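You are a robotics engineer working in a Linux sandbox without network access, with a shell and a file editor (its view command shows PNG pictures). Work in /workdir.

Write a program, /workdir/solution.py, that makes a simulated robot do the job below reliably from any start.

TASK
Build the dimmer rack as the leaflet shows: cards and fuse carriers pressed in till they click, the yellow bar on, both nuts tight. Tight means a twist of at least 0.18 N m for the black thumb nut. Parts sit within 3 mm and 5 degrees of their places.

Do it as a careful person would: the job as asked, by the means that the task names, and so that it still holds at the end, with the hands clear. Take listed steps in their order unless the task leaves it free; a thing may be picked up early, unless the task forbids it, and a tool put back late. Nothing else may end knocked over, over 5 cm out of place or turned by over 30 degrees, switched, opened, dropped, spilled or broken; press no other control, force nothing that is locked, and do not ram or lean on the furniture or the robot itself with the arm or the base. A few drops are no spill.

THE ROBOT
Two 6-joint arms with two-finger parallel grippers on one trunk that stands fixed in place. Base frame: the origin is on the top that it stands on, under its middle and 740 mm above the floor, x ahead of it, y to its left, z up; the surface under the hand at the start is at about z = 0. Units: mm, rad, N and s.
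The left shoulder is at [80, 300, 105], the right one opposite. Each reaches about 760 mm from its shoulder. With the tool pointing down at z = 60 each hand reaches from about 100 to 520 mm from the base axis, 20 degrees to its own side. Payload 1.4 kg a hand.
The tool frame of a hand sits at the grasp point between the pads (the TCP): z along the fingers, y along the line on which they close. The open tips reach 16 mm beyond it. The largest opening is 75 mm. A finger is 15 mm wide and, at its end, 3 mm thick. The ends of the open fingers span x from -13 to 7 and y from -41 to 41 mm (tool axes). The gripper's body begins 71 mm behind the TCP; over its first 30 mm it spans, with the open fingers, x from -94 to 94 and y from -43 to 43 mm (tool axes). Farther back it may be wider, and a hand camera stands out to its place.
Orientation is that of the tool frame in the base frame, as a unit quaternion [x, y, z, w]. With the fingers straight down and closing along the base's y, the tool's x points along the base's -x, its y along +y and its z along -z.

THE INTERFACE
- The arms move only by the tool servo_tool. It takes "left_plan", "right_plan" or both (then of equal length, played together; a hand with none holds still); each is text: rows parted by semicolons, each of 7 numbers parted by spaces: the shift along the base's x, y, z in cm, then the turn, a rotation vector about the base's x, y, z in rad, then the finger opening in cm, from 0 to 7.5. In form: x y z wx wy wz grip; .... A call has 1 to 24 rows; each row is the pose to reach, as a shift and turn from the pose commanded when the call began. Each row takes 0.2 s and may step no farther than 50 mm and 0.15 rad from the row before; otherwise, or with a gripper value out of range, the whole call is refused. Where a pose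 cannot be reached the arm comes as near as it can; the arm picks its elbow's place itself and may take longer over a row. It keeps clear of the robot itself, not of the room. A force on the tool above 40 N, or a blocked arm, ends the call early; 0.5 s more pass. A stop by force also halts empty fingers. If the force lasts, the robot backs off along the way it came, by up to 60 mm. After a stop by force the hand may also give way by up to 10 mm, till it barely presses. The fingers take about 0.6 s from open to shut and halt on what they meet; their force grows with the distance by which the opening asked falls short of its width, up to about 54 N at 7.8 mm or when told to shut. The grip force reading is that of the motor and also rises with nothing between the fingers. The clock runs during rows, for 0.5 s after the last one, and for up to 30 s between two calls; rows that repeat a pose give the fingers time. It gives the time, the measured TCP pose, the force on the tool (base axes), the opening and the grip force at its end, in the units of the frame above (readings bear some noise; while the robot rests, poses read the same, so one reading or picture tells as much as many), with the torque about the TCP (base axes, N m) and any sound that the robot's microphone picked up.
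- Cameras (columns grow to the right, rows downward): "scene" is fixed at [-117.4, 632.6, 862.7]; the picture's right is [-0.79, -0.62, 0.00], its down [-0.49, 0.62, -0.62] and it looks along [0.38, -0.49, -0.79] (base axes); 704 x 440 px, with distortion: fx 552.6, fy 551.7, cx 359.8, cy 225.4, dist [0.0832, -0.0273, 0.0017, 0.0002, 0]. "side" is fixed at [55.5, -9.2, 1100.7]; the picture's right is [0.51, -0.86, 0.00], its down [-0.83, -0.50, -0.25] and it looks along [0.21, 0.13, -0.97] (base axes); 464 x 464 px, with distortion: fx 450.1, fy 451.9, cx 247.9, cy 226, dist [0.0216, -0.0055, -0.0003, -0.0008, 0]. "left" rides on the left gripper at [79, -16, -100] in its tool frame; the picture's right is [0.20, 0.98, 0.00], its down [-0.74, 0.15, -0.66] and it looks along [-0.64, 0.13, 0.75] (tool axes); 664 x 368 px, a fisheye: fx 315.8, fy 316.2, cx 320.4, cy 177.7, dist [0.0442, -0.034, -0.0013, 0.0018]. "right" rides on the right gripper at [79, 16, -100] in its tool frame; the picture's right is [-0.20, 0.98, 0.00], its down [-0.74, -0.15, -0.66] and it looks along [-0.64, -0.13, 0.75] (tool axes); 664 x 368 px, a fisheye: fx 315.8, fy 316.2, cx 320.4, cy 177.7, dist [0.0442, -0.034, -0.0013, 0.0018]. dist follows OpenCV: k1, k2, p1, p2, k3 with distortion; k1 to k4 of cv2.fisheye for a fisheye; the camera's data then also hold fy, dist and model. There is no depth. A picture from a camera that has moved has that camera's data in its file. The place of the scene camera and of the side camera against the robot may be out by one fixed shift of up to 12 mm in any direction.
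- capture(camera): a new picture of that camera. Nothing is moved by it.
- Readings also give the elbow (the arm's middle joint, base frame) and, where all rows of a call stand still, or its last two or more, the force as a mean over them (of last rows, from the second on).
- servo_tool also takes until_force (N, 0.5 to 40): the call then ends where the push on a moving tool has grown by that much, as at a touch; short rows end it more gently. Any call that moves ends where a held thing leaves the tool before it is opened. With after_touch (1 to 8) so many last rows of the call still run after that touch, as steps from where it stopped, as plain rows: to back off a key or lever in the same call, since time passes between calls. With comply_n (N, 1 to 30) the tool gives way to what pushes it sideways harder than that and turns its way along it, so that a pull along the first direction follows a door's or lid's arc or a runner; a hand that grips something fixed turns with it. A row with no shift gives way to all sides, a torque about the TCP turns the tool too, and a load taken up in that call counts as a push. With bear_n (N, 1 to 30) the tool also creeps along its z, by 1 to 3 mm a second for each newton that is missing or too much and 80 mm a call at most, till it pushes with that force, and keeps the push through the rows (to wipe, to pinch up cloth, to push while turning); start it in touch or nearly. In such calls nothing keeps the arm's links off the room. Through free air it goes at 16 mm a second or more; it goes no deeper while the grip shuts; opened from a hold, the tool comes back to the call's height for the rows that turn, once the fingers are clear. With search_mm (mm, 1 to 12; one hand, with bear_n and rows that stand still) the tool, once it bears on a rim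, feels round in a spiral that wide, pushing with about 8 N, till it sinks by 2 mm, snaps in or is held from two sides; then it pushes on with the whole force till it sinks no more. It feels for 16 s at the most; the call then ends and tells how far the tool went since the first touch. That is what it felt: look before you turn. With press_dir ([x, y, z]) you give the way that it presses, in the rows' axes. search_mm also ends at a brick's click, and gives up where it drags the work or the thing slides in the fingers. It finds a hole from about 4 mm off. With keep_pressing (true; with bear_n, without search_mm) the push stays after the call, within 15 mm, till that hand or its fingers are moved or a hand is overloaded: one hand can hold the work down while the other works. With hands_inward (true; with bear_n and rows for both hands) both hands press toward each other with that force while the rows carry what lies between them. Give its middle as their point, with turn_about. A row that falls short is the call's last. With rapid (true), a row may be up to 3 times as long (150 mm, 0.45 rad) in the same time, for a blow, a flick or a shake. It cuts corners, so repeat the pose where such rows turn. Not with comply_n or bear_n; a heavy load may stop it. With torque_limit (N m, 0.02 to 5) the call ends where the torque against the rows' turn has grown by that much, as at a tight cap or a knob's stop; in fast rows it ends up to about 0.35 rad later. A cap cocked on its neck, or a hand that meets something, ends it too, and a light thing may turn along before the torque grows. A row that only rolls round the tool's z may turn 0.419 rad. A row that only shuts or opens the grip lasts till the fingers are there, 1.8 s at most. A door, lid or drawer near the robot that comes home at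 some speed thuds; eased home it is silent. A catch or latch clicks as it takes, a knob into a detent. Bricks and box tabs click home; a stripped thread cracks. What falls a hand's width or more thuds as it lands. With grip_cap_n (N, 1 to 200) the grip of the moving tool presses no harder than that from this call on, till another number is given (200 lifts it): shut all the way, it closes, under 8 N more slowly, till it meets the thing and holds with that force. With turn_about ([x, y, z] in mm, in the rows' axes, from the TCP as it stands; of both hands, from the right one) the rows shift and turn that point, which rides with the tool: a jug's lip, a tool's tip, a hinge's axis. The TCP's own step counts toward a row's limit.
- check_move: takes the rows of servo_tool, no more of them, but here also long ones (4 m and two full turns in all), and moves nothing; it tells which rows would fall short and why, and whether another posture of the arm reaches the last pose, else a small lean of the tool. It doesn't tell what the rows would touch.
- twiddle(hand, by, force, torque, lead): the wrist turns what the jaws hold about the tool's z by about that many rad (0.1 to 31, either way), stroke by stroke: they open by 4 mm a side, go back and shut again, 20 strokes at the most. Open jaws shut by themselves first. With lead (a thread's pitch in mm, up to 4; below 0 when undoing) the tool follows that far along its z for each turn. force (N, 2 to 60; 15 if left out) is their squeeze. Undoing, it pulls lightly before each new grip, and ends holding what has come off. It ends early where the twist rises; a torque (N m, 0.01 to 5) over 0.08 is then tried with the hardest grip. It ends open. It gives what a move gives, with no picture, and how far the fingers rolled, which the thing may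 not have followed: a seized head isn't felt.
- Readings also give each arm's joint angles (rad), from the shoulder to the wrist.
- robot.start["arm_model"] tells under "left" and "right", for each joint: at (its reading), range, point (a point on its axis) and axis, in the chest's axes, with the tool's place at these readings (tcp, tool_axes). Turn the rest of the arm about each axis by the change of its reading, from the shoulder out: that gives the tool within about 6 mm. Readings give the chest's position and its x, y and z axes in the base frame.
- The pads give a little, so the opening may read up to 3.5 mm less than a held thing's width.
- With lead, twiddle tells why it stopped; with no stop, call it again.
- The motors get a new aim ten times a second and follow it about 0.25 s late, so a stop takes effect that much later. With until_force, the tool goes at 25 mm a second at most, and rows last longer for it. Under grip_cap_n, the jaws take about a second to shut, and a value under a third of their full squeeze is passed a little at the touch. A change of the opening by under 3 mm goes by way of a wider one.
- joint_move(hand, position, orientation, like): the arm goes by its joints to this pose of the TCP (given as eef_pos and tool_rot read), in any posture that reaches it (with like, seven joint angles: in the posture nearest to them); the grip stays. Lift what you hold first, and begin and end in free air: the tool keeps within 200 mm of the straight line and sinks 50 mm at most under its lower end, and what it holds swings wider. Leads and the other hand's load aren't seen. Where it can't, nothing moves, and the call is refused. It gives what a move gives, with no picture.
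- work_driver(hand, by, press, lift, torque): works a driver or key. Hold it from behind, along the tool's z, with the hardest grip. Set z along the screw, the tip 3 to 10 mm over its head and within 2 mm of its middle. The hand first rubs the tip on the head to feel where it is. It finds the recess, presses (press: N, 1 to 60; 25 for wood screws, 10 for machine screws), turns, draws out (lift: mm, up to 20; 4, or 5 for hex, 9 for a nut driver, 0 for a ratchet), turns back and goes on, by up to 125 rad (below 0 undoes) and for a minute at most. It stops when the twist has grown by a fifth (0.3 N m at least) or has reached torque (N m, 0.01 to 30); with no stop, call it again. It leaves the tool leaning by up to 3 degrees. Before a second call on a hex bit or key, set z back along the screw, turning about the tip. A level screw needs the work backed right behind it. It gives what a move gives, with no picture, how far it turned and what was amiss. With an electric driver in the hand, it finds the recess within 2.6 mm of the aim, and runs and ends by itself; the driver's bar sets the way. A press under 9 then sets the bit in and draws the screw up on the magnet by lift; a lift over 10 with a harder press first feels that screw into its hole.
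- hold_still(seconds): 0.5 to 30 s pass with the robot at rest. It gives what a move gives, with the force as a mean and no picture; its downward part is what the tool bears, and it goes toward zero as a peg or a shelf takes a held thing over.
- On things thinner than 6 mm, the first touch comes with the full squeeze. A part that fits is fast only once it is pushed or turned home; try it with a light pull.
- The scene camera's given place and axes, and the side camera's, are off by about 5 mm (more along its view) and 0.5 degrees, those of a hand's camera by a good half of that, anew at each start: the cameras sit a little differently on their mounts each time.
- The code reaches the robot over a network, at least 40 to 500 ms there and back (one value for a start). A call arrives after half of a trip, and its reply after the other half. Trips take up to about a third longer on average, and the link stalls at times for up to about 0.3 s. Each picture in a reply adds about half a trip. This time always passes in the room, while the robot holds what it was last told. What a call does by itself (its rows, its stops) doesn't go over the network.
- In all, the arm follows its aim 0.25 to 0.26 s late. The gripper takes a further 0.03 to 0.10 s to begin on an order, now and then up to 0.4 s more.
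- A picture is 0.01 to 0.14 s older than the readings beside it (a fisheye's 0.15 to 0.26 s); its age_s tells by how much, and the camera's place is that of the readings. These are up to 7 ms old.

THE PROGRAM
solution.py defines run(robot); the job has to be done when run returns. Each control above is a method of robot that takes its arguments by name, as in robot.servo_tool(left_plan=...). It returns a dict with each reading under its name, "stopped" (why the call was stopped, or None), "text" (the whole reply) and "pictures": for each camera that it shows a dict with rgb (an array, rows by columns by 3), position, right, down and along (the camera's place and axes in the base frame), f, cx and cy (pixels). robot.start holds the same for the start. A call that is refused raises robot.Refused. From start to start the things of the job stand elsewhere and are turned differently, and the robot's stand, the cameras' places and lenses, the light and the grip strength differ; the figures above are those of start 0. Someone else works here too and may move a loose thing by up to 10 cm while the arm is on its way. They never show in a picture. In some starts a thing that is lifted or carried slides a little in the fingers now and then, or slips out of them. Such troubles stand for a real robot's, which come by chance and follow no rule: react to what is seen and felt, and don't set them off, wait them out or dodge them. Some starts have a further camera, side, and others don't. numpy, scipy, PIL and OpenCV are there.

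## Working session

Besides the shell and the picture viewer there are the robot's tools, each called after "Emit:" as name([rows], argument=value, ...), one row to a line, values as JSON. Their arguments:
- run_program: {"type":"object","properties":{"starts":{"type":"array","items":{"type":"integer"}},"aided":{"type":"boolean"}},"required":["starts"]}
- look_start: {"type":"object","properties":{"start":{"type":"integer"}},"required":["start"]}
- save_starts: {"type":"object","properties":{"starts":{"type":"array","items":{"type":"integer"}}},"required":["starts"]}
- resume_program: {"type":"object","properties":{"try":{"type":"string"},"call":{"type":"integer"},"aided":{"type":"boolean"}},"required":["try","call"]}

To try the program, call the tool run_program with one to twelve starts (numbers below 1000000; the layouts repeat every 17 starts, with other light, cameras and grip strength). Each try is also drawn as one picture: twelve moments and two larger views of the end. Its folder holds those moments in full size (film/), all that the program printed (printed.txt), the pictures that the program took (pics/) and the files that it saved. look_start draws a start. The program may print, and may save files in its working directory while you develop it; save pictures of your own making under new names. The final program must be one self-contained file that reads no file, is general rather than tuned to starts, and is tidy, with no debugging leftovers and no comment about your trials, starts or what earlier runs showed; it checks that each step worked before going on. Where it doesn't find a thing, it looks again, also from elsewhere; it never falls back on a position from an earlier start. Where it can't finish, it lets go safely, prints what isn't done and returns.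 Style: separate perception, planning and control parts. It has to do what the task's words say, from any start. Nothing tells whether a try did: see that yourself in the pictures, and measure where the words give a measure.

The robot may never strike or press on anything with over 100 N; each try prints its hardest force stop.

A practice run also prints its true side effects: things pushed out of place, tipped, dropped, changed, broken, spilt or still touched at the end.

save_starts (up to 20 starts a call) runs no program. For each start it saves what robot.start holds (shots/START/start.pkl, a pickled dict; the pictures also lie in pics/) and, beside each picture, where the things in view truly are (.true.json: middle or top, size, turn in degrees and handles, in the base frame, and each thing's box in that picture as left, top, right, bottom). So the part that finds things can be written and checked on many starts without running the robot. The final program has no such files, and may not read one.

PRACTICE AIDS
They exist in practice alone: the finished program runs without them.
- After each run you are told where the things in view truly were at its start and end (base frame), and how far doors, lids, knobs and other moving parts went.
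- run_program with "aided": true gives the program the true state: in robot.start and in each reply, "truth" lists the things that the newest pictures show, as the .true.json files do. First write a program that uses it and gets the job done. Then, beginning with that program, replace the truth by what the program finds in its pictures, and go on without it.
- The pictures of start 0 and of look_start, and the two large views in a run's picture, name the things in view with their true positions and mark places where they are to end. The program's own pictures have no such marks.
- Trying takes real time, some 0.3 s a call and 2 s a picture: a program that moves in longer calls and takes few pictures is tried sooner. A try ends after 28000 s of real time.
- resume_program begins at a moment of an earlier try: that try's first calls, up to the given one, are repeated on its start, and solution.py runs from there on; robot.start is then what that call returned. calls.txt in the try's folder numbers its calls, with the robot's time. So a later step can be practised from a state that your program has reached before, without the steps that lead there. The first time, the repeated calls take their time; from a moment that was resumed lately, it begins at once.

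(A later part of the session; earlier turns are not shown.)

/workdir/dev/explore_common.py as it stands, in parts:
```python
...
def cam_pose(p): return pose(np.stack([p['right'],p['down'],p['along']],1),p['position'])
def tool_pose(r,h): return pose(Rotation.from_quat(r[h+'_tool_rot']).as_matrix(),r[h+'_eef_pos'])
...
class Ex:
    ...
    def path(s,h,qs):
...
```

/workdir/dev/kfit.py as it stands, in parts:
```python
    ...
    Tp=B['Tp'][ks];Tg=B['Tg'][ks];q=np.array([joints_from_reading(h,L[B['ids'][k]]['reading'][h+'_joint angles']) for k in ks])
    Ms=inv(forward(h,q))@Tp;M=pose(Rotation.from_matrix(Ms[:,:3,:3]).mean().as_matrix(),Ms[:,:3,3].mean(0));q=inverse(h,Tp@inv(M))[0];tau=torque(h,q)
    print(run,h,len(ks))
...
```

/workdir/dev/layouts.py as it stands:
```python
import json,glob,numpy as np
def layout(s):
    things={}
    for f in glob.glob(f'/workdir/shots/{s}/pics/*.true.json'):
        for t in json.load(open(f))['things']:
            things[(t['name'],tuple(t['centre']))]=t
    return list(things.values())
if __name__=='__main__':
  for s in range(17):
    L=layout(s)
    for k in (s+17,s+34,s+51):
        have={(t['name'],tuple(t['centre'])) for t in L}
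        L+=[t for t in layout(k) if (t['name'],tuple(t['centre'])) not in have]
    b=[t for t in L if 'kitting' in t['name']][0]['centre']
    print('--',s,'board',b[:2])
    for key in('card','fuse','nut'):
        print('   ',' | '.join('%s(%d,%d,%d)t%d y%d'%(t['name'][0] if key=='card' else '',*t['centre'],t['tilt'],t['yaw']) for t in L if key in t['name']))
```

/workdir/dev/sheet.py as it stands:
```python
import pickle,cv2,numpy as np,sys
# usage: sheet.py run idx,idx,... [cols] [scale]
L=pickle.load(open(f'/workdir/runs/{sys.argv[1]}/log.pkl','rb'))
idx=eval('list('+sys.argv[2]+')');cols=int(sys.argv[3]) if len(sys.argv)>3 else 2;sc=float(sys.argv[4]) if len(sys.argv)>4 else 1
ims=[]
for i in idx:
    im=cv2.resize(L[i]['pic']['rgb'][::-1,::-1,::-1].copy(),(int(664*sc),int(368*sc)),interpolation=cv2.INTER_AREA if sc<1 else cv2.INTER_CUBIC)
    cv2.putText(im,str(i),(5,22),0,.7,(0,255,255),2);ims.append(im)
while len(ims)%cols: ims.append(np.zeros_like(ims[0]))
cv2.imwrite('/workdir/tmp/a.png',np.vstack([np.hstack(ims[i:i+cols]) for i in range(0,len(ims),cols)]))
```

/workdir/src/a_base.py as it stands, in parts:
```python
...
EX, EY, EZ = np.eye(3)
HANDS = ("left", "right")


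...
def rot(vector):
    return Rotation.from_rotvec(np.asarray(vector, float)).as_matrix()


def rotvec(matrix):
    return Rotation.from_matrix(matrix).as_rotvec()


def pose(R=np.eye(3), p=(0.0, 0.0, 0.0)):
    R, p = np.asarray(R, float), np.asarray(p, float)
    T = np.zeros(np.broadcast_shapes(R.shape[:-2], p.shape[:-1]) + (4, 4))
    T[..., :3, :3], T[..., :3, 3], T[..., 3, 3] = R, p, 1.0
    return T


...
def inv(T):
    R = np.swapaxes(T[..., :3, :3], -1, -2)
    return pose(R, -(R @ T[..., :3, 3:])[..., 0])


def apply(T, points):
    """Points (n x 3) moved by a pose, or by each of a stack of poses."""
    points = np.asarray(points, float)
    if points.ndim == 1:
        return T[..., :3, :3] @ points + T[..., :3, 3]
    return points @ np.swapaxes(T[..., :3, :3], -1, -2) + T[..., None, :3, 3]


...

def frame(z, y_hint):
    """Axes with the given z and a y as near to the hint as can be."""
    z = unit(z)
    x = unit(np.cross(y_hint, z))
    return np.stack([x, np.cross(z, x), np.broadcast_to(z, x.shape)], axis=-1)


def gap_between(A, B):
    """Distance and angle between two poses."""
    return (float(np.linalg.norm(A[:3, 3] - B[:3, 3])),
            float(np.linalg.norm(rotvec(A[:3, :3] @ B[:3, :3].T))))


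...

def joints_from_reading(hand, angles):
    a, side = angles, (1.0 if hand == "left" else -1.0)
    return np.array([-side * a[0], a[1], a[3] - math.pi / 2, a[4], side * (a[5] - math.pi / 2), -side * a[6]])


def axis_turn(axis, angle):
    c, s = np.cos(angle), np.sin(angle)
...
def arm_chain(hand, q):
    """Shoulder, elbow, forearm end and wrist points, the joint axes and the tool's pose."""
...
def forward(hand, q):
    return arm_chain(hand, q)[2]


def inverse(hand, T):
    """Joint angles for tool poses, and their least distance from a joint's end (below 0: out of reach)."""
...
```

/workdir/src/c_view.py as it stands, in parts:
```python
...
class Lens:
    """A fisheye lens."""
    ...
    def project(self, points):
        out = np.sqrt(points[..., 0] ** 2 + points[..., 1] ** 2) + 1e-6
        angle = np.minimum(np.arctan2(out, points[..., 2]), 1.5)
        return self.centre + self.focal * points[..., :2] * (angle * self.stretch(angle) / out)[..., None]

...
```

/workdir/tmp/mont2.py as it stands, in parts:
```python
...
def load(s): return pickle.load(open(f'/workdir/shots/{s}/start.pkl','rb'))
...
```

```bash
cd /workdir && python3 - <<'E'
import sys;sys.path.insert(0,'dev')
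from layouts import *
for s in range(17):
    L=layout(s)
    b=[t['centre'][:2] for t in L if 'kitting' in t['name']]
    bar=[t['centre'] for t in L if 'locking' in t['name']]
    print('--',s,'board',b,'bar',bar)
    for key in('card','fuse','black thumb'):
        print('   ',' | '.join('%s(%d,%d,%d)t%d y%d'%(t['name'][0] if key=='card' else '',*t['centre'],t['tilt'],t['yaw']) for t in L if key in t['name']))
E
```

```text
-- 0 board [[375.0, 115.0]] bar [[255.0, 367.0, 23.0]]
    p(370,364,60)t2 y-90 | t(365,481,20)t87 y151 | c(348,-69,36)t79 y-154 | t(231,-231,28)t57 y7 | t(414,314,43)t127 y90
    (179,76,20)t0 y116 | (158,-37,20)t0 y29 | (232,-84,16)t90 y90
    (252,-341,8)t0 y-17 | (470,109,16)t0 y91
-- 1 board [] bar [[255.0, 67.0, 23.0]]
    p(461,-130,20)t89 y-157 | t(306,122,52)t65 y104 | c(441,-430,58)t4 y81 | t(189,-405,16)t84 y29 | t(210,-143,30)t54 y-9
    (209,-357,8)t90 y21 | (288,-583,20)t0 y171 | (211,-570,20)t0 y124
    (270,-630,8)t0 y45 | (316,-487,16)t0 y-99
-- 2 board [[375.0, 15.0]] bar [[255.0, 267.0, 23.0]]
    p(216,77,31)t53 y-22 | t(407,346,37)t77 y-85 | c(207,-129,18)t74 y16 | t(472,-183,20)t87 y-164 | t(516,230,19)t91 y129
    (285,-377,20)t0 y73 | (290,-426,20)t0 y15 | (341,-385,20)t0 y-118
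    (454,105,16)t0 y-25 | (287,-139,16)t0 y27
-- 3 board [[375.0, 65.0]] bar [[255.0, 318.0, 23.0]]
    p(198,279,24)t63 y134 | t(412,428,30)t88 y-90 | c(162,-250,9)t81 y-178 | t(456,-98,38)t119 y-80 | t(208,182,25)t79 y-31
    (221,-346,20)t0 y154 | (282,-173,28)t0 y132 | (333,-256,28)t0 y-136
    (400,-275,16)t0 y-163 | (441,-9,16)t0 y58
-- 4 board [[375.0, 15.0]] bar [[255.0, 267.0, 23.0]]
    p(143,151,12)t89 y152 | t(373,364,20)t88 y145 | c(244,-359,28)t57 y42 | t(320,-158,39)t121 y-93 | t(452,337,34)t79 y-1
    (473,-68,28)t0 y173 | (148,-286,8)t90 y-113 | (195,-214,20)t0 y90
    (358,-299,16)t0 y-55 | (183,-59,8)t0 y43
-- 5 board [[375.0, 115.0]] bar [[255.0, 367.0, 23.0]]
    p(377,400,35)t70 y-99 | t(344,473,20)t87 y-82 | c(419,-65,44)t128 y-100 | t(175,-78,15)t85 y46 | t(370,304,60)t2 y-90
    (214,71,20)t0 y-80 | (195,-277,20)t0 y-143 | (352,-33,16)t90 y-132
    (437,-190,16)t0 y-26 | (376,-214,16)t0 y-10
-- 6 board [[375.0, 15.0]] bar [[255.0, 267.0, 23.0]]
    p(512,242,22)t108 y173 | t(356,319,47)t43 y117 | c(129,-75,9)t81 y-122 | t(274,-180,58)t5 y-74 | t(438,342,38)t54 y-153
    (310,-260,28)t0 y104 | (171,-239,20)t0 y-4 | (439,-124,28)t0 y177
    (218,-242,11)t48 y179 | (307,-372,11)t52 y-168
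-- 7 board [[375.0, 115.0]] bar [[255.0, 367.0, 23.0]]
    p(224,210,25)t60 y-5 | t(370,424,60)t2 y-90 | c(441,-203,16)t81 y-93 | t(173,-58,15)t85 y-21 | t(498,114,19)t90 y91
    (320,-171,28)t0 y17 | (461,-75,28)t0 y-77 | (375,-250,28)t0 y-112
    (320,-229,16)t0 y-55 | (314,-47,16)t0 y68
-- 8 board [[325.0, 115.0]] bar [[205.0, 367.0, 23.0]]
    p(385,304,58)t4 y126 | t(267,493,19)t84 y-65 | c(139,-147,14)t80 y6 | t(447,26,16)t81 y169 | t(164,449,28)t79 y-10
    (253,-298,20)t0 y83 | (149,-46,8)t90 y-96 | (203,-136,29)t8 y-148
    (104,12,8)t0 y-100 | (96,-45,8)t0 y-146
-- 9 board [[375.0, -85.0]] bar [[255.0, 167.0, 23.0]]
    p(127,129,12)t89 y-129 | t(354,228,40)t79 y-165 | c(451,-331,35)t79 y15 | t(228,-184,35)t72 y46 | t(238,-37,39)t40 y3
    (298,-332,28)t180 y89 | (361,-428,28)t0 y-138 | (402,-264,28)t0 y-166
    (422,-410,16)t0 y-120 | (471,-139,16)t0 y24
-- 10 board [[375.0, 15.0]] bar [[258.0, 268.0, 23.0]]
    p(210,183,19)t68 y12 | t(446,421,17)t98 y-127 | c(197,-286,25)t79 y-1 | t(192,-110,20)t76 y63 | t(497,113,20)t87 y7
    (228,-407,20)t0 y110 | (447,-172,28)t0 y128
    (172,17,8)t0 y145 | (299,-228,16)t0 y110
-- 11 board [[375.0, -185.0]] bar [[255.0, 67.0, 23.0]]
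    p(141,141,12)t89 y111 | t(226,-28,25)t60 y-11 | c(146,-242,9)t81 y-156 | t(504,-360,20)t87 y-22 | t(370,4,60)t2 y-90
    (274,-621,20)t0 y110 | (285,-340,28)t0 y-126 | (176,-358,20)t180 y-104
    (468,-454,16)t0 y82 | (350,-360,16)t0 y-143
-- 12 board [[375.0, 15.0]] bar [[255.0, 267.0, 23.0]]
    p(370,264,60)t2 y-90 | t(478,283,20)t87 y116 | c(472,-180,16)t81 y-160 | t(125,-65,12)t87 y-179 | t(333,410,17)t79 y-76
    (248,-413,20)t0 y162 | (330,-216,28)t0 y-139 | (365,-133,28)t0 y110
    (159,-250,8)t0 y-143 | (401,-342,16)t0 y81
-- 13 board [[375.0, -85.0]] bar [[255.0, 167.0, 23.0]]
    p(354,119,34)t67 y-11 | t(358,294,11)t87 y-109 | c(369,-382,16)t81 y-127 | t(370,-276,60)t3 y-90 | t(169,-13,12)t87 y-93
    (168,-465,20)t0 y32 | (271,-467,11)t99 y-20 | (207,-227,20)t0 y-123
    (114,-214,8)t0 y6 | (237,-409,16)t0 y174
-- 14 board [[325.0, -35.0]] bar [[205.0, 217.0, 23.0]]
    p(302,285,34)t79 y-168 | t(107,190,61)t2 y-136 | c(415,-320,16)t81 y-16 | t(320,-226,60)t2 y-90 | t(452,-7,19)t90 y95
    (114,-74,20)t0 y43 | (315,-343,28)t0 y-21 | (126,-212,20)t0 y148
    (164,-343,11)t49 y-42 | (179,-215,16)t0 y-143
-- 15 board [[375.0, 15.0]] bar [[255.0, 267.0, 23.0]]
    p(456,211,42)t80 y-153 | t(450,259,43)t79 y44 | c(449,-212,37)t69 y169 | t(317,-471,12)t87 y-67 | t(412,379,27)t67 y-91
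    (230,-209,28)t0 y-18 | (174,-296,20)t0 y-114 | (178,-119,20)t0 y-30
    (465,-47,16)t0 y71 | (384,-328,16)t0 y-141
-- 16 board [[375.0, 65.0]] bar [[255.0, 317.0, 23.0]]
    p(370,314,60)t3 y-90 | t(416,405,37)t73 y-91 | c(384,-77,56)t18 y-90 | t(398,-203,36)t79 y-158 | t(422,255,48)t85 y167
    (242,-128,28)t0 y-74 | (207,-232,20)t0 y-172 | (199,-67,20)t0 y-86
    (346,-292,16)t0 y-99 | (225,-327,9)t9 y-152
```

```bash
cd /workdir && python3 dev/sheet.py 004_start12 "[2,7,8,9,16,17,18,19,20,21,22,23]" 3 0.8
```

```text
(no output)
```

View /workdir/tmp/a.png

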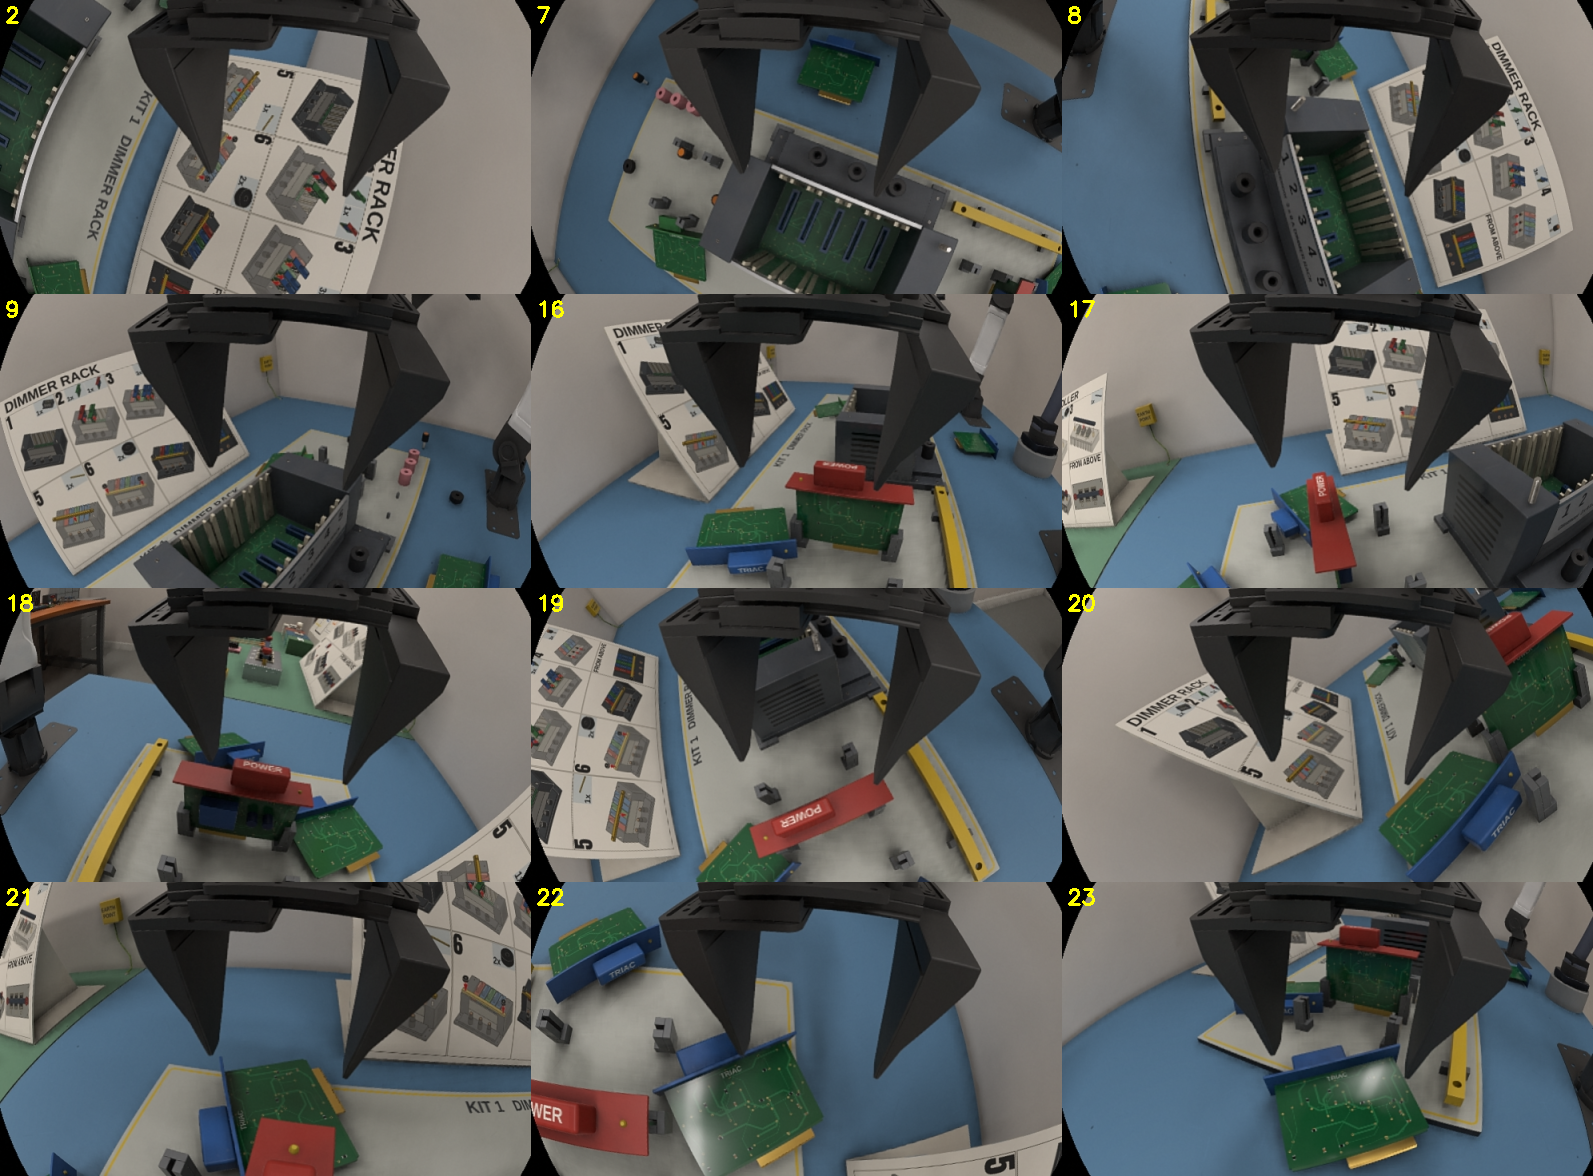

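```bash
cd /workdir && cat > tmp/t.py <<'E'
exec(open('src/a_base.py').read());exec(open('dev/explore_common.py').read())
np.set_printoptions(precision=2,suppress=True,linewidth=200)
for run in('004_start0','004_start12'):
  L=pickle.load(open(f'runs/{run}/log.pkl','rb'))
  for h in HANDS:
    E=[e for e in L if e['cam']==h]
    C=np.array([cam_pose(e['pic']) for e in E]);R=np.array([tool_pose(e['reading'],h) for e in E]);q=np.array([joints_from_reading(h,e['reading'][h+'_joint angles']) for e in E]);F=forward(h,q);K=np.array([e['cmd'] for e in E])
    for nm,A in(('read',R),('joints',F),('cmd',K)):
        M=inv(A)@C;print(run,h,nm,M[:,:3,3].mean(0),M[:,:3,3].std(0),np.degrees(rotvec(M[:,:3,:3]@M[0,:3,:3].T).std(0)))
    d=R[:,:3,3]-F[:,:3,3];print('   read-joints',d.mean(0),d.std(0), 'chest',E[0]['reading']['chest position'])
    M=pose(Rotation.from_matrix((inv(R)@C)[:,:3,:3]).mean().as_matrix(),[79,-16.3 if h=='left' else 16.3,-100.4]);P=C@inv(M)
    print('   dq joints-pic (mrad)',1e3*(q-inverse(h,P)[0]).mean(0),1e3*(q-inverse(h,P)[0]).std(0))
    print('   dq cmd-pic (mrad)',1e3*(inverse(h,K)[0]-inverse(h,P)[0]).mean(0),1e3*(inverse(h,K)[0]-inverse(h,P)[0]).std(0))
    d=R[:,:3,3]-P[:,:3,3];print('   read-pic',d.mean(0),d.std(0))
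print(E[0]['pic']['position'],E[0]['pic']['right'],E[0]['reading'])
E
python3 tmp/t.py
```

```text
004_start0 left read [  78.74  -16.26 -100.88] [0.91 0.93 0.56] [0.08 0.09 0.1 ]
004_start0 left joints [  78.85  -16.21 -100.86] [0.89 0.85 0.59] [0.09 0.09 0.09]
004_start0 left cmd [  79.07  -16.28 -101.85] [1.38 1.74 2.  ] [0.3  0.21 0.24]
   read-joints [ 0.06 -0.07  0.05] [0.24 0.21 0.26] chest [-0.1, 0.1, 104.8]
   dq joints-pic (mrad) [-2.64  2.08 -2.17 -1.82  0.89 -2.94] [2.14 2.25 3.06 2.94 1.32 3.05]
   dq cmd-pic (mrad) [-2.23  6.18 -2.01 -0.41  1.23 -2.78] [3.74 6.   9.26 7.24 3.67 5.36]
   read-pic [ 0.83 -1.01  0.01] [0.32 0.69 0.42]
004_start0 right read [  78.16   16.76 -100.52] [1.05 0.94 0.63] [0.09 0.17 0.11]
004_start0 right joints [  78.19   16.74 -100.51] [0.99 0.97 0.62] [0.09 0.16 0.08]
004_start0 right cmd [  62.01   -9.37 -165.23] [ 97.18 140.22  93.51] [31.15 13.05 71.33]
   read-joints [ 0.03 -0.02  0.02] [0.22 0.12 0.21] chest [-0.1, 0.1, 104.8]
   dq joints-pic (mrad) [-8.08  0.78 -0.27 -1.39  1.58 -7.63] [5.43 3.25 2.59 3.82 5.06 4.01]
   dq cmd-pic (mrad) [-178.18  408.2  -267.02  -34.84  205.05  681.87] [ 370.64  586.27  477.66  249.13  408.95 1066.98]
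   read-pic [ 1.36 -1.19 -0.1 ] [0.42 0.54 0.23]
004_start12 left read [  78.76  -16.19 -100.62] [0.54 0.56 0.31] [0.08 0.08 0.07]
004_start12 left joints [  78.84  -16.19 -100.6 ] [0.54 0.63 0.39] [0.11 0.06 0.07]
004_start12 left cmd [  79.38  -16.36 -101.38] [0.86 1.35 1.59] [0.25 0.26 0.25]
   read-joints [-0.05 -0.04 -0.03] [0.27 0.26 0.29] chest [0.1, 0.1, 104.9]
   dq joints-pic (mrad) [-1.44  0.73 -0.97 -1.18  0.6  -1.49] [1.47 1.64 2.19 1.2  1.49 1.89]
   dq cmd-pic (mrad) [-2.39  4.94 -3.56  0.78  1.76 -1.69] [3.76 5.88 6.43 5.58 5.54 5.23]
   read-pic [ 0.35 -0.6   0.  ] [0.37 0.48 0.27]
004_start12 right read [ 78.54  16.56 -99.94] [1.18 0.67 0.54] [0.13 0.06 0.11]
004_start12 right joints [  78.53   16.58 -100.04] [1.09 0.72 0.51] [0.13 0.08 0.12]
004_start12 right cmd [  78.82   17.26 -100.75] [2.25 1.58 1.43] [0.29 0.25 0.18]
   read-joints [0.01 0.02 0.12] [0.19 0.25 0.17] chest [0.1, 0.1, 104.9]
   dq joints-pic (mrad) [-4.16  1.21 -1.68 -0.08 -0.24 -3.85] [2.92 1.89 2.58 1.84 1.05 1.86]
   dq cmd-pic (mrad) [-4.74  5.82 -0.19  1.27 -0.96 -4.26] [5.48 8.03 8.54 6.46 3.11 6.08]
   read-pic [ 0.83 -1.21  0.17] [0.4  0.73 0.3 ]
[ 459.6 -317.3  141.3] [-0.93  0.29  0.22] {'stopped': None, 'time': 147.9, 'left_eef_pos': [306.9, 390.5, 323.7], 'left_tool_rot': [-0.158, 0.914, 0.062, 0.369], 'left_force': [-0.3, -0.1, -0.4], 'left_ft_torque': [-0.03, 0.01, -0.02], 'left_finger_gap': 75.0, 'left_finger_force': 0.1, 'left_joint angles': [-0.36, -0.302, 0.0, 1.374, 1.304, 1.555, -0.01], 'left_elbow': [5.0, 278.9, 357.0], 'right_eef_pos': [481.5, -205.9, 82.0], 'right_tool_rot': [-0.638, 0.736, 0.195, 0.117], 'right_force': [0.7, 1.1, 0.1], 'right_ft_torque': [0.01, 0.04, -0.02], 'right_finger_gap': 75.0, 'right_finger_force': 0.1, 'right_joint angles': [0.138, 0.726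, 0.0, 1.002, 1.431, 1.114, -1.295], 'right_elbow': [253.0, -273.0, 302.9], "right joints allow a turn about the tool's z of": [0.698, -0.698], 'chest position': [0.1, 0.1, 104.9], 'chest axes': [[1.0, 0.0, 0.0], [0.0, 1.0, 0.0], [0.0, 0.0, 1.0]]}
```

```bash
cd /workdir && sed -e 's/q=inverse(h,Tp@inv(M))\[0\];tau/q=inverse(h,Tp@inv(M))[0] if MODE==0 else (q if MODE==1 else inverse(h,np.array([tool_pose(L[B["ids"][k]]["reading"],h) for k in ks]))[0]);tau/' -e 's/^  for h in HANDS:/  for h,MODE in [(h,m) for h in HANDS for m in (0,1,2)]:/' -e "s/for name,use in((.*/for name,use in(('+base+sag',[0,1,2,3]),):/" dev/kfit.py > tmp/k2.py && python3 tmp/k2.py 004_start0 004_start12 2>&1 | cut -c1-250
```

```text
004_start0 left 21
  +base+sag      pos 0.50 rot 0.11 deg [ 0.12 -0.19 -0.59 -0.09 -0.4   0.26] [ 1.66 -1.57 -1.39  0.36  0.09  0.03] [ 0.17 -0.23 -1.64 -0.03 -0.48  0.03] [0.   0.04 0.1  0.38 0.63 0.09]
004_start0 left 21
  +base+sag      pos 0.62 rot 0.12 deg [ 0.17 -0.27 -0.16 -0.11 -0.46  0.32] [ 1.38 -1.92 -0.71  0.32  0.09  0.05] [-0.44  0.57 -1.19 -0.03 -0.51  0.04] [-0.    0.04  0.05  0.43  0.6  -0.04]
Traceback (most recent call last):
  File "/workdir/tmp/k2.py", line 15, in <module>
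    Ms=inv(forward(h,q))@Tp;M=pose(Rotation.from_matrix(Ms[:,:3,:3]).mean().as_matrix(),Ms[:,:3,3].mean(0));q=inverse(h,Tp@inv(M))[0] if MODE==0 else (q if MODE==1 else inverse(h,np.array([tool_pose(L[B["ids"][k]]["reading"],h) for k in ks]))[0]);tau
                                                                                                                                                                                             ^^^^^^^^^
NameError: name 'tool_pose' is not defined
```

```bash
cd /workdir && python3 - <<'E'
import re
s=open('src/a_base.py').read()
s=s.replace('''def frame(z, y_hint):''','''def small(step):
    """The pose for a shift and a rotation vector, given as six numbers."""
    step = np.asarray(step, float)
    return pose(rot(step[..., 3:].reshape(-1, 3)).reshape(step.shape[:-1] + (3, 3)), step[..., :3])


def six(T):
    return np.concatenate([T[..., :3, 3], rotvec(T[..., :3, :3].reshape(-1, 3, 3)).reshape(T.shape[:-2] + (3,))], -1)


def frame(z, y_hint):''')
s=s.replace('''    return (float(np.linalg.norm(A[:3, 3] - B[:3, 3])),
            float(np.linalg.norm(rotvec(A[:3, :3] @ B[:3, :3].T))))''','''    cosine = ((A[..., :3, :3] * B[..., :3, :3]).sum(axis=(-1, -2)) - 1) / 2
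    return np.linalg.norm(A[..., :3, 3] - B[..., :3, 3], axis=-1), np.arccos(np.clip(cosine, -1, 1))''')
s=s.replace('''def joints_from_reading(hand, angles):
    a, side = angles, (1.0 if hand == "left" else -1.0)
    return np.array([-side * a[0], a[1], a[3] - math.pi / 2, a[4], side * (a[5] - math.pi / 2), -side * a[6]])


''','')
s=s.replace('''HANDS = ("left", "right")
''','''ORIGIN = np.eye(4)
HANDS = ("left", "right")
''')
s+='''

def gravity_torques(hand, q):
    """The torques (N m) with which the arm's own weight loads its joints."""
    points, axes, tool = arm_chain(hand, q)
    shoulder, elbow, fore, wrist = np.moveaxis(points, -2, 0)
    weights = [(11.8, (shoulder + elbow) / 2), (9.8, (elbow + fore) / 2), (3.9, fore), (3.9, wrist),
               (7.8, apply(tool, (30.0, 0.0, -100.0)))]
    levers = [sum(weight * (at - pivot) for weight, at in weights[first:]) for pivot, first in
              zip((shoulder, shoulder, elbow, fore, wrist, wrist), (0, 0, 1, 3, 4, 4))]
    return (np.cross(np.stack(levers, axis=-2), -EZ) * axes).sum(axis=-1) / 1000
'''
open('src/a_base.py','w').write(s)
E
cat >> dev/explore_common.py <<'E'
def joints_from_reading(hand, angles):
    a, side = angles, (1.0 if hand == "left" else -1.0)
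    return np.array([-side * a[0], a[1], a[3] - math.pi / 2, a[4], side * (a[5] - math.pi / 2), -side * a[6]])
E
python3 - <<'E'
import pickle,numpy as np
L=pickle.load(open('/workdir/runs/005_start0/log.pkl','rb'));print(len(L),[(e['hand'],e['cam'],e['reading'][e['hand']+'_finger_gap']) for e in L]);print(L[0]['pic']['right'],L[0]['pic']['position'])
E
cd /workdir; python3 dev/sheet.py 005_start0 "range(0,6)" 2 1
```

```text
20 [('left', 'left', 75.0), ('left', 'left', 49.9), ('left', 'left', 25.1), ('left', 'left', 0.0), ('right', 'right', 75.0), ('right', 'right', 49.9), ('right', 'right', 25.1), ('right', 'right', 0.0), ('right', 'right', 0.0), ('right', 'right', 0.0), ('right', 'right', 0.0), ('right', 'right', 0.0), ('right', 'right', 0.0), ('right', 'right', 0.0), ('right', 'right', 0.0), ('right', 'right', 0.0), ('right', 'right', 0.0), ('right', 'right', 0.0), ('right', 'right', 0.0), ('right', 'right', 0.0)]
[ 6.000e-04  9.786e-01 -2.058e-01] [435.7 285.3 373.3]
```

View /workdir/tmp/a.png

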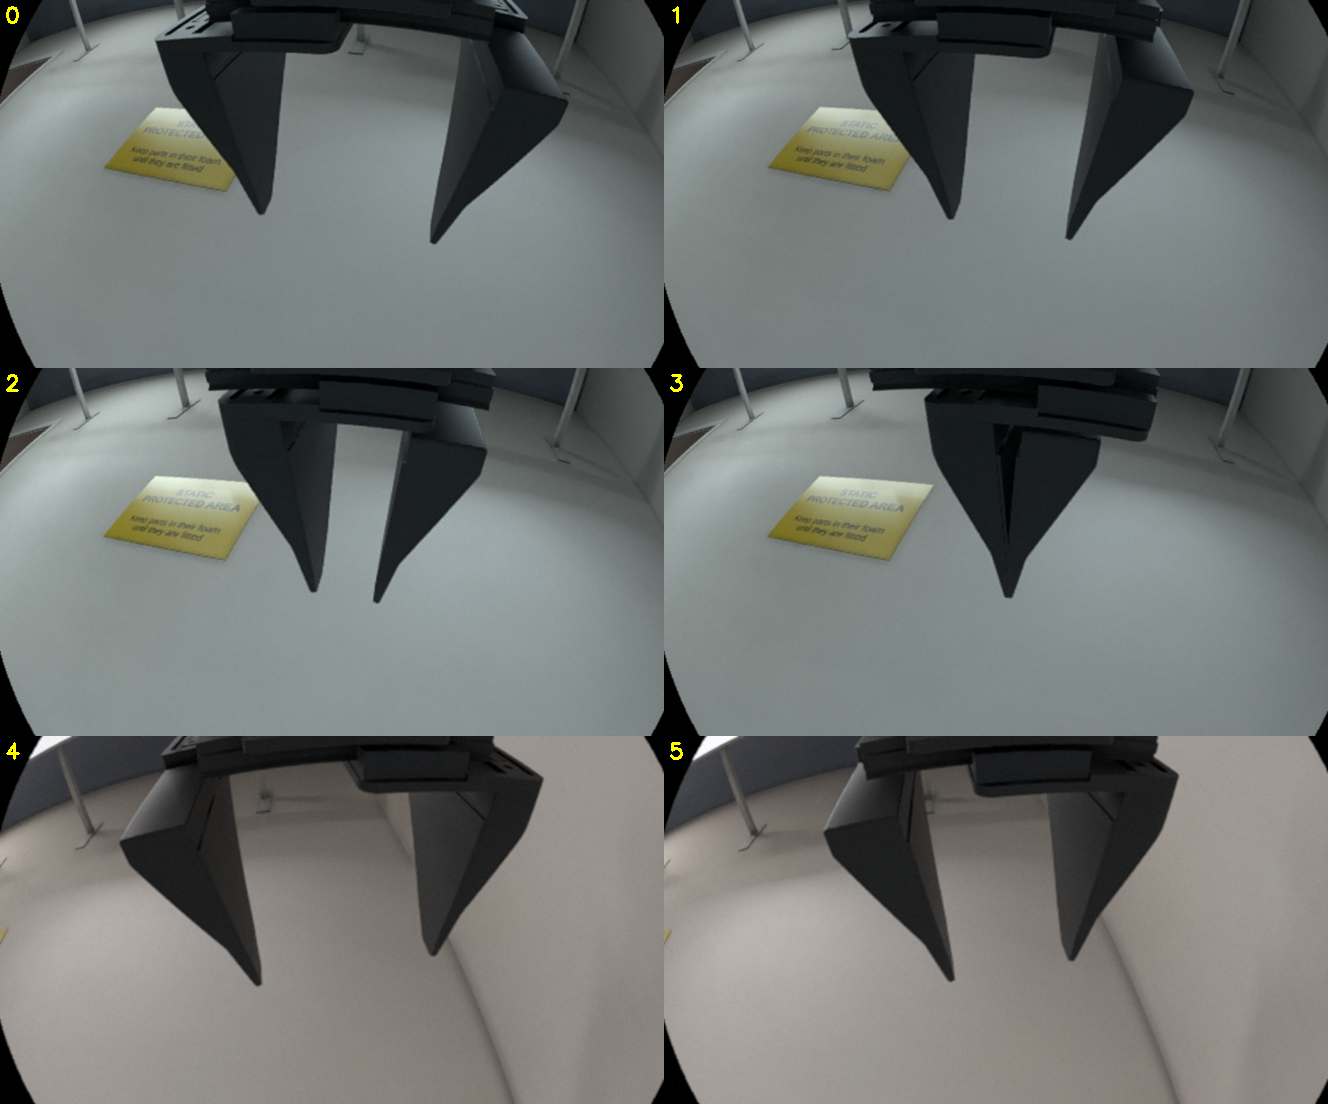

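```bash
cd /workdir && cat > tmp/fing.py <<'E'
for f in('a_base','b_shapes','c_view'): exec(open(f'src/{f}.py').read())
exec(open('dev/explore_common.py').read())
from scipy.optimize import least_squares
np.set_printoptions(precision=2,suppress=True,linewidth=200)
L=pickle.load(open('runs/005_start0/log.pkl','rb'))[:8]
lens=Lens(L[0]['pic'])
MOUNT={'left':pose([[.2027,-.7385,-.643],[.9793,.153,.133],[0,-.6567,.7541]],[79,-16.3,-100.4]),'right':pose([[-.2027,-.7385,-.643],[.9793,-.153,-.133],[0,-.6567,.7541]],[79,16.3,-100.4])}
for h in HANDS: MOUNT[h][:3,:3]=Rotation.from_matrix(MOUNT[h][:3,:3]).as_matrix()
from scipy.spatial import cKDTree
CP=[]
for e in L:
    g=cv2.resize(e['pic']['rgb'].astype(np.float32).mean(2),None,fx=4,fy=4,interpolation=cv2.INTER_CUBIC)
    lo=ndimage.minimum_filter(g,21);hi=ndimage.maximum_filter(g,21)
    m=((g<(lo+hi)/2)&(hi-lo>50)|((hi-lo<=50)&(g<85))).astype(np.uint8)
    sd=cv2.distanceTransform(1-m,cv2.DIST_L2,0)-cv2.distanceTransform(m,cv2.DIST_L2,0)
    CP.append(cv2.GaussianBlur(sd/4,(0,0),1.5))
def corners(p):
    lv=p[:15].reshape(3,5)
    return np.array([[(x,y,z) for x,y in((b,i),(f,i),(f,i+t),(b,i+t))] for z,b,f,t,i in lv])  # inner-back, inner-front, outer-front, outer-back
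def pts(p,e,h):
    C=corners(p);M=MOUNT[h]@small(p[15:21] if h=='left' else p[21:27]);gap=e['reading'][h+'_finger_gap'];out=[]
    for s in(1,-1):
        D=C.copy();D[...,1]=(D[...,1]+gap/2)*s
        t=np.linspace(0,1,10)[:,None];seg=lambda a,b:a+t*(b-a)
        inner_vis=(s*(gap/2*s-M[1,3]))>6
        P=[seg(D[0,2],D[1,2]),seg(D[1,2],D[2,2])[:8],seg(D[0,1],D[0,2])[::3]]
        if gap>10:
            k=0 if inner_vis else 1
            if inner_vis or gap<30: P+=[seg(D[0,k],D[1,k]),seg(D[1,k],D[2,k])[:8]]
            if inner_vis: P+=[seg(D[0,0],D[0,1])[::2]]
        out+=P
    return lens.project(apply(inv(M),np.concatenate(out)))
p0=np.r_[13,-4,5,2.5,0, -6,-22,6,6,0.5, -40,-58,10,22,2, np.zeros(12)]
sel={}
def res(p):
    r=[]
    for k,(e,sd) in enumerate(zip(L,CP)):
        h=e['hand'];gap=e['reading'][h+'_finger_gap']
        if 10<gap<30: continue
        px=pts(p,e,h);r.append(ndimage.map_coordinates(sd,((px+.5)*4-.5)[:,::-1].T,order=1,mode='nearest'))
    pr=(p-p0)*np.r_[.05,.1,.05,.05,50,.02,.05,.05,.05,1,10,.02,.02,.02,1,[.4]*3,[200]*3,[.4]*3,[200]*3]
    return np.concatenate(r+[pr])
p=p0.copy()
for fs in(4,1,.4):
    r=least_squares(res,p,loss='soft_l1',f_scale=fs,diff_step=None,x_scale=np.r_[[1]*15,[1]*3,[.005]*3,[1]*3,[.005]*3]);p=r.x
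    print(np.median(abs(r.fun)),p[:15].reshape(3,5),p[15:21]*[1,1,1,57,57,57],p[21:]*[1,1,1,57,57,57])
for h,x in(('left',p[15:21]),('right',p[21:])): print((MOUNT[h]@small(x))[:3,3])
ims=[]
for e in(L[0],L[3],L[4],L[5]):
    im=cv2.resize(e['pic']['rgb'][...,::-1],None,fx=3,fy=3,interpolation=cv2.INTER_CUBIC)
    for q in pts(p,e,e['hand']): cv2.circle(im,tuple(np.round((q+.5)*3-.5).astype(int)),2,(0,0,255),-1)
    ims.append(im[300:900,400:1400] if e['hand']=='left' else im[300:900,500:1500])
cv2.imwrite('tmp/a.png',np.vstack([np.hstack(ims[:2]),np.hstack(ims[2:])]))
E
python3 tmp/fing.py
```

```text
0.7139495611190796 [[ 12.14  -5.69   6.59   1.97  -0.01]
 [ -5.83 -22.84   9.6    3.67   0.57]
 [-34.9  -52.68  24.52 -10.4    3.39]] [ 0.13 -0.04 -1.38  0.4   0.69  0.35] [-0.04 -1.    0.46 -0.98  0.59 -0.2 ]
0.5224709510803223 [[ 11.79  -5.49   6.69   1.89  -0.02]
 [ -4.78 -21.45   7.62   4.46   0.35]
 [-37.97 -50.66  24.76  -5.71   2.  ]] [ 0.62 -0.15 -1.61  0.25  0.45  0.2 ] [ 0.15 -1.59  0.58 -1.3   0.53  0.03]
0.4331840197121082 [[ 11.68  -6.81   5.73   1.97  -0.06]
 [ -4.75 -21.48   6.42   4.76   0.25]
 [-39.78 -48.86  25.53  -5.17   1.59]] [ 0.48 -0.62 -1.37 -0.3   0.4   0.01] [-0.34 -2.19  1.08 -1.89  0.82  0.11]
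[  80.43  -16.11 -101.03]
[ 79.99  16.16 -98.14]
```

View /workdir/tmp/a.png

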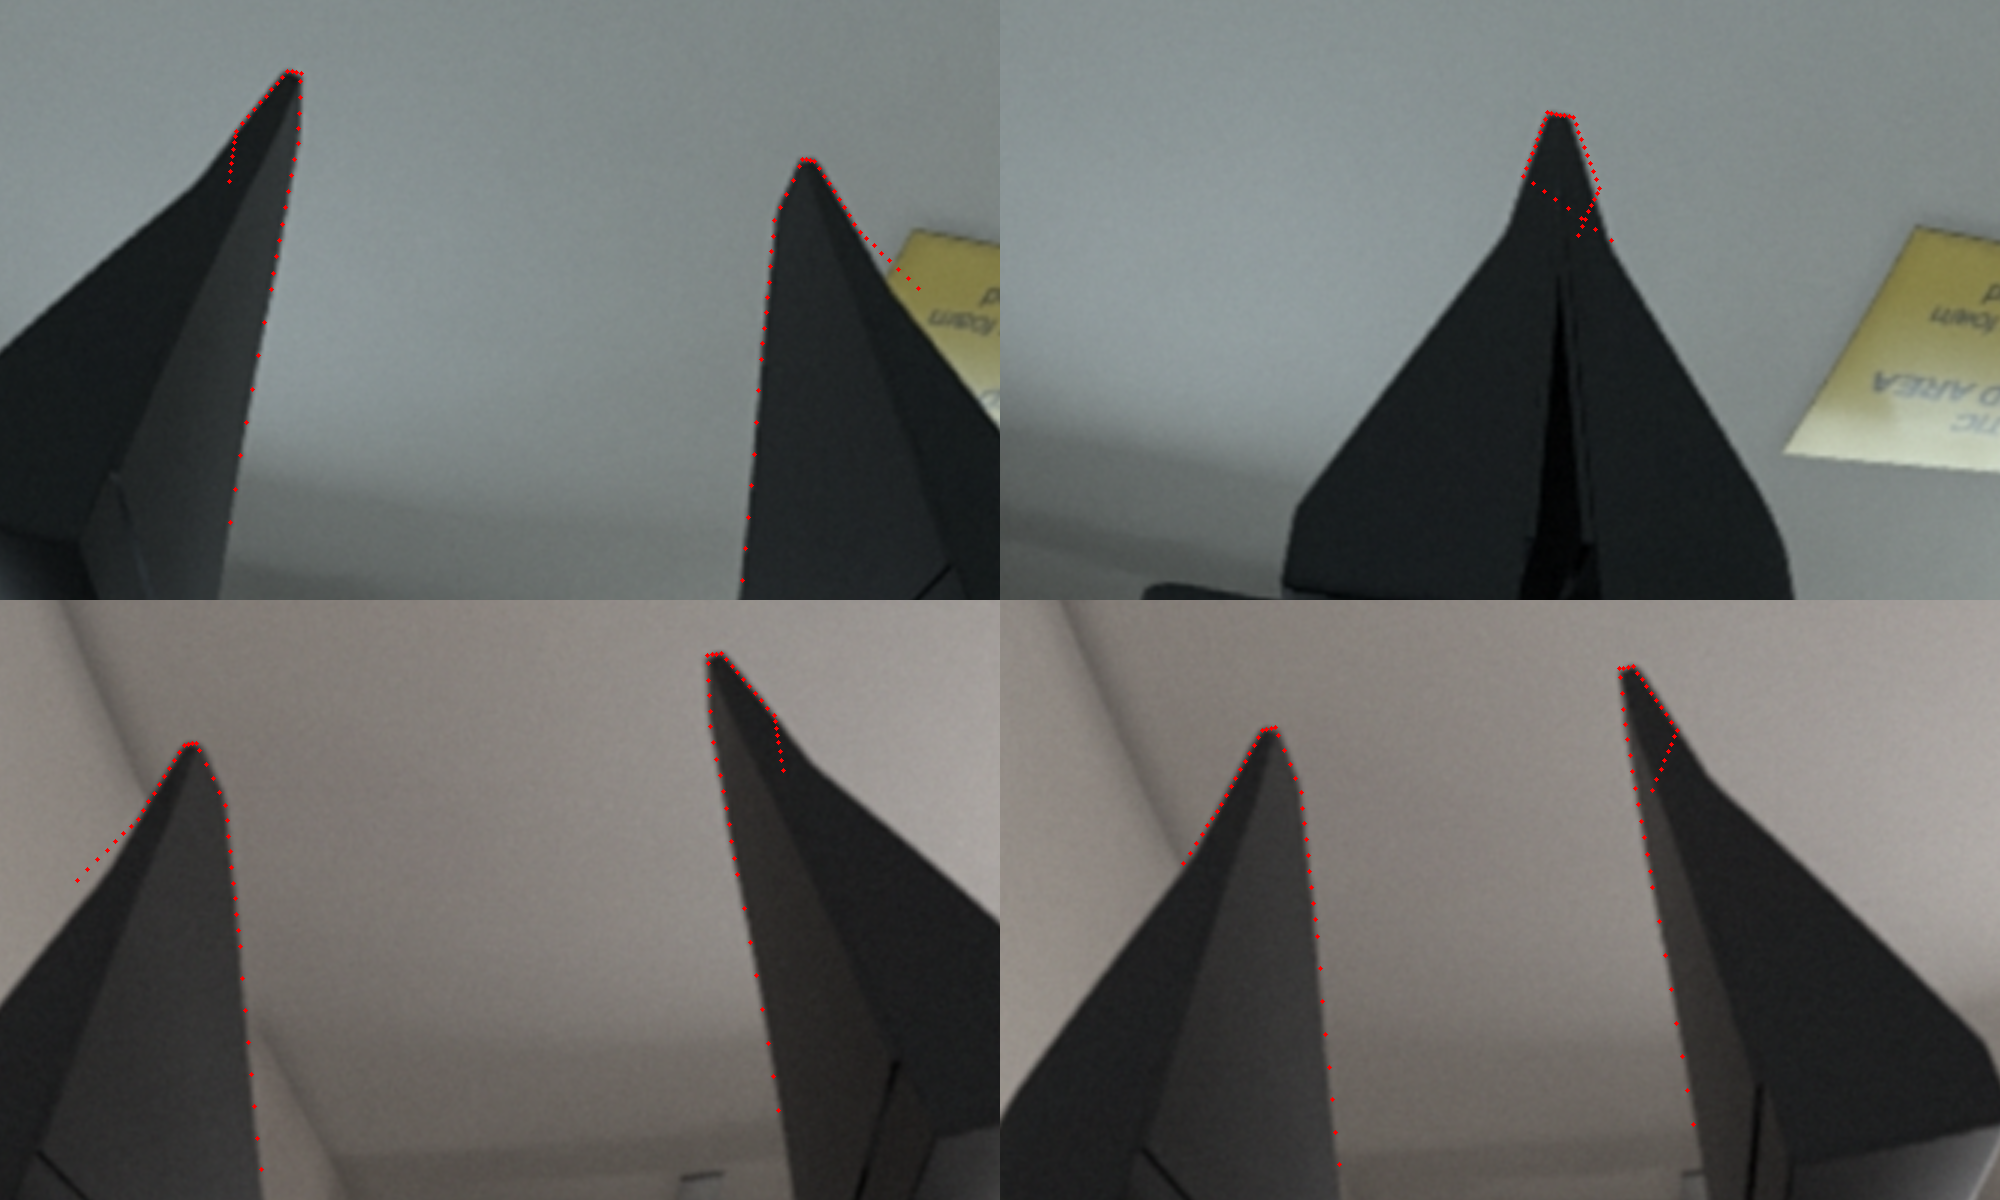

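```bash
cd /workdir && sed -i -e 's/^p0=.*/p0=np.r_[12,-6,6,2,0, -16,-32,8,7,0.5, -44,-56,11,28,2, np.zeros(12)]/' -e 's/pr=(p-p0)\*np.r_\[.*/pr=(p-p0)*np.r_[.05,.1,.05,.05,50,.1,.05,5,.05,1,10,.02,5,.1,1,[.6]*3,[500]*3,[.6]*3,[500]*3]/' tmp/fing.py && python3 tmp/fing.py
```

```text
0.6064764857292175 [[ 12.87  -6.62   6.79   1.9   -0.03]
 [-14.92 -28.33   7.77   6.28   0.27]
 [-43.96 -45.06   9.73  17.09  -0.05]] [ 0.75 -1.3  -0.37  0.13  0.46 -0.12] [-0.06  0.3   1.59 -0.15  0.56  0.08]
0.5352808833122253 [[ 13.08  -6.52   6.48   1.88  -0.01]
 [-14.66 -28.33   7.78   6.13   0.22]
 [-43.97 -45.38   8.8   17.62  -0.12]] [ 1.17 -1.29 -0.19  0.06  0.26 -0.09] [-0.31  0.5   1.78 -0.11  0.69  0.05]
0.5352808833122253 [[ 13.08  -6.52   6.48   1.88  -0.01]
 [-14.66 -28.33   7.78   6.13   0.22]
 [-43.97 -45.38   8.8   17.62  -0.12]] [ 1.17 -1.29 -0.19  0.06  0.26 -0.09] [-0.31  0.5   1.78 -0.11  0.69  0.05]
[ 80.32 -15.38 -99.7 ]
[ 77.55  15.68 -99.39]
```

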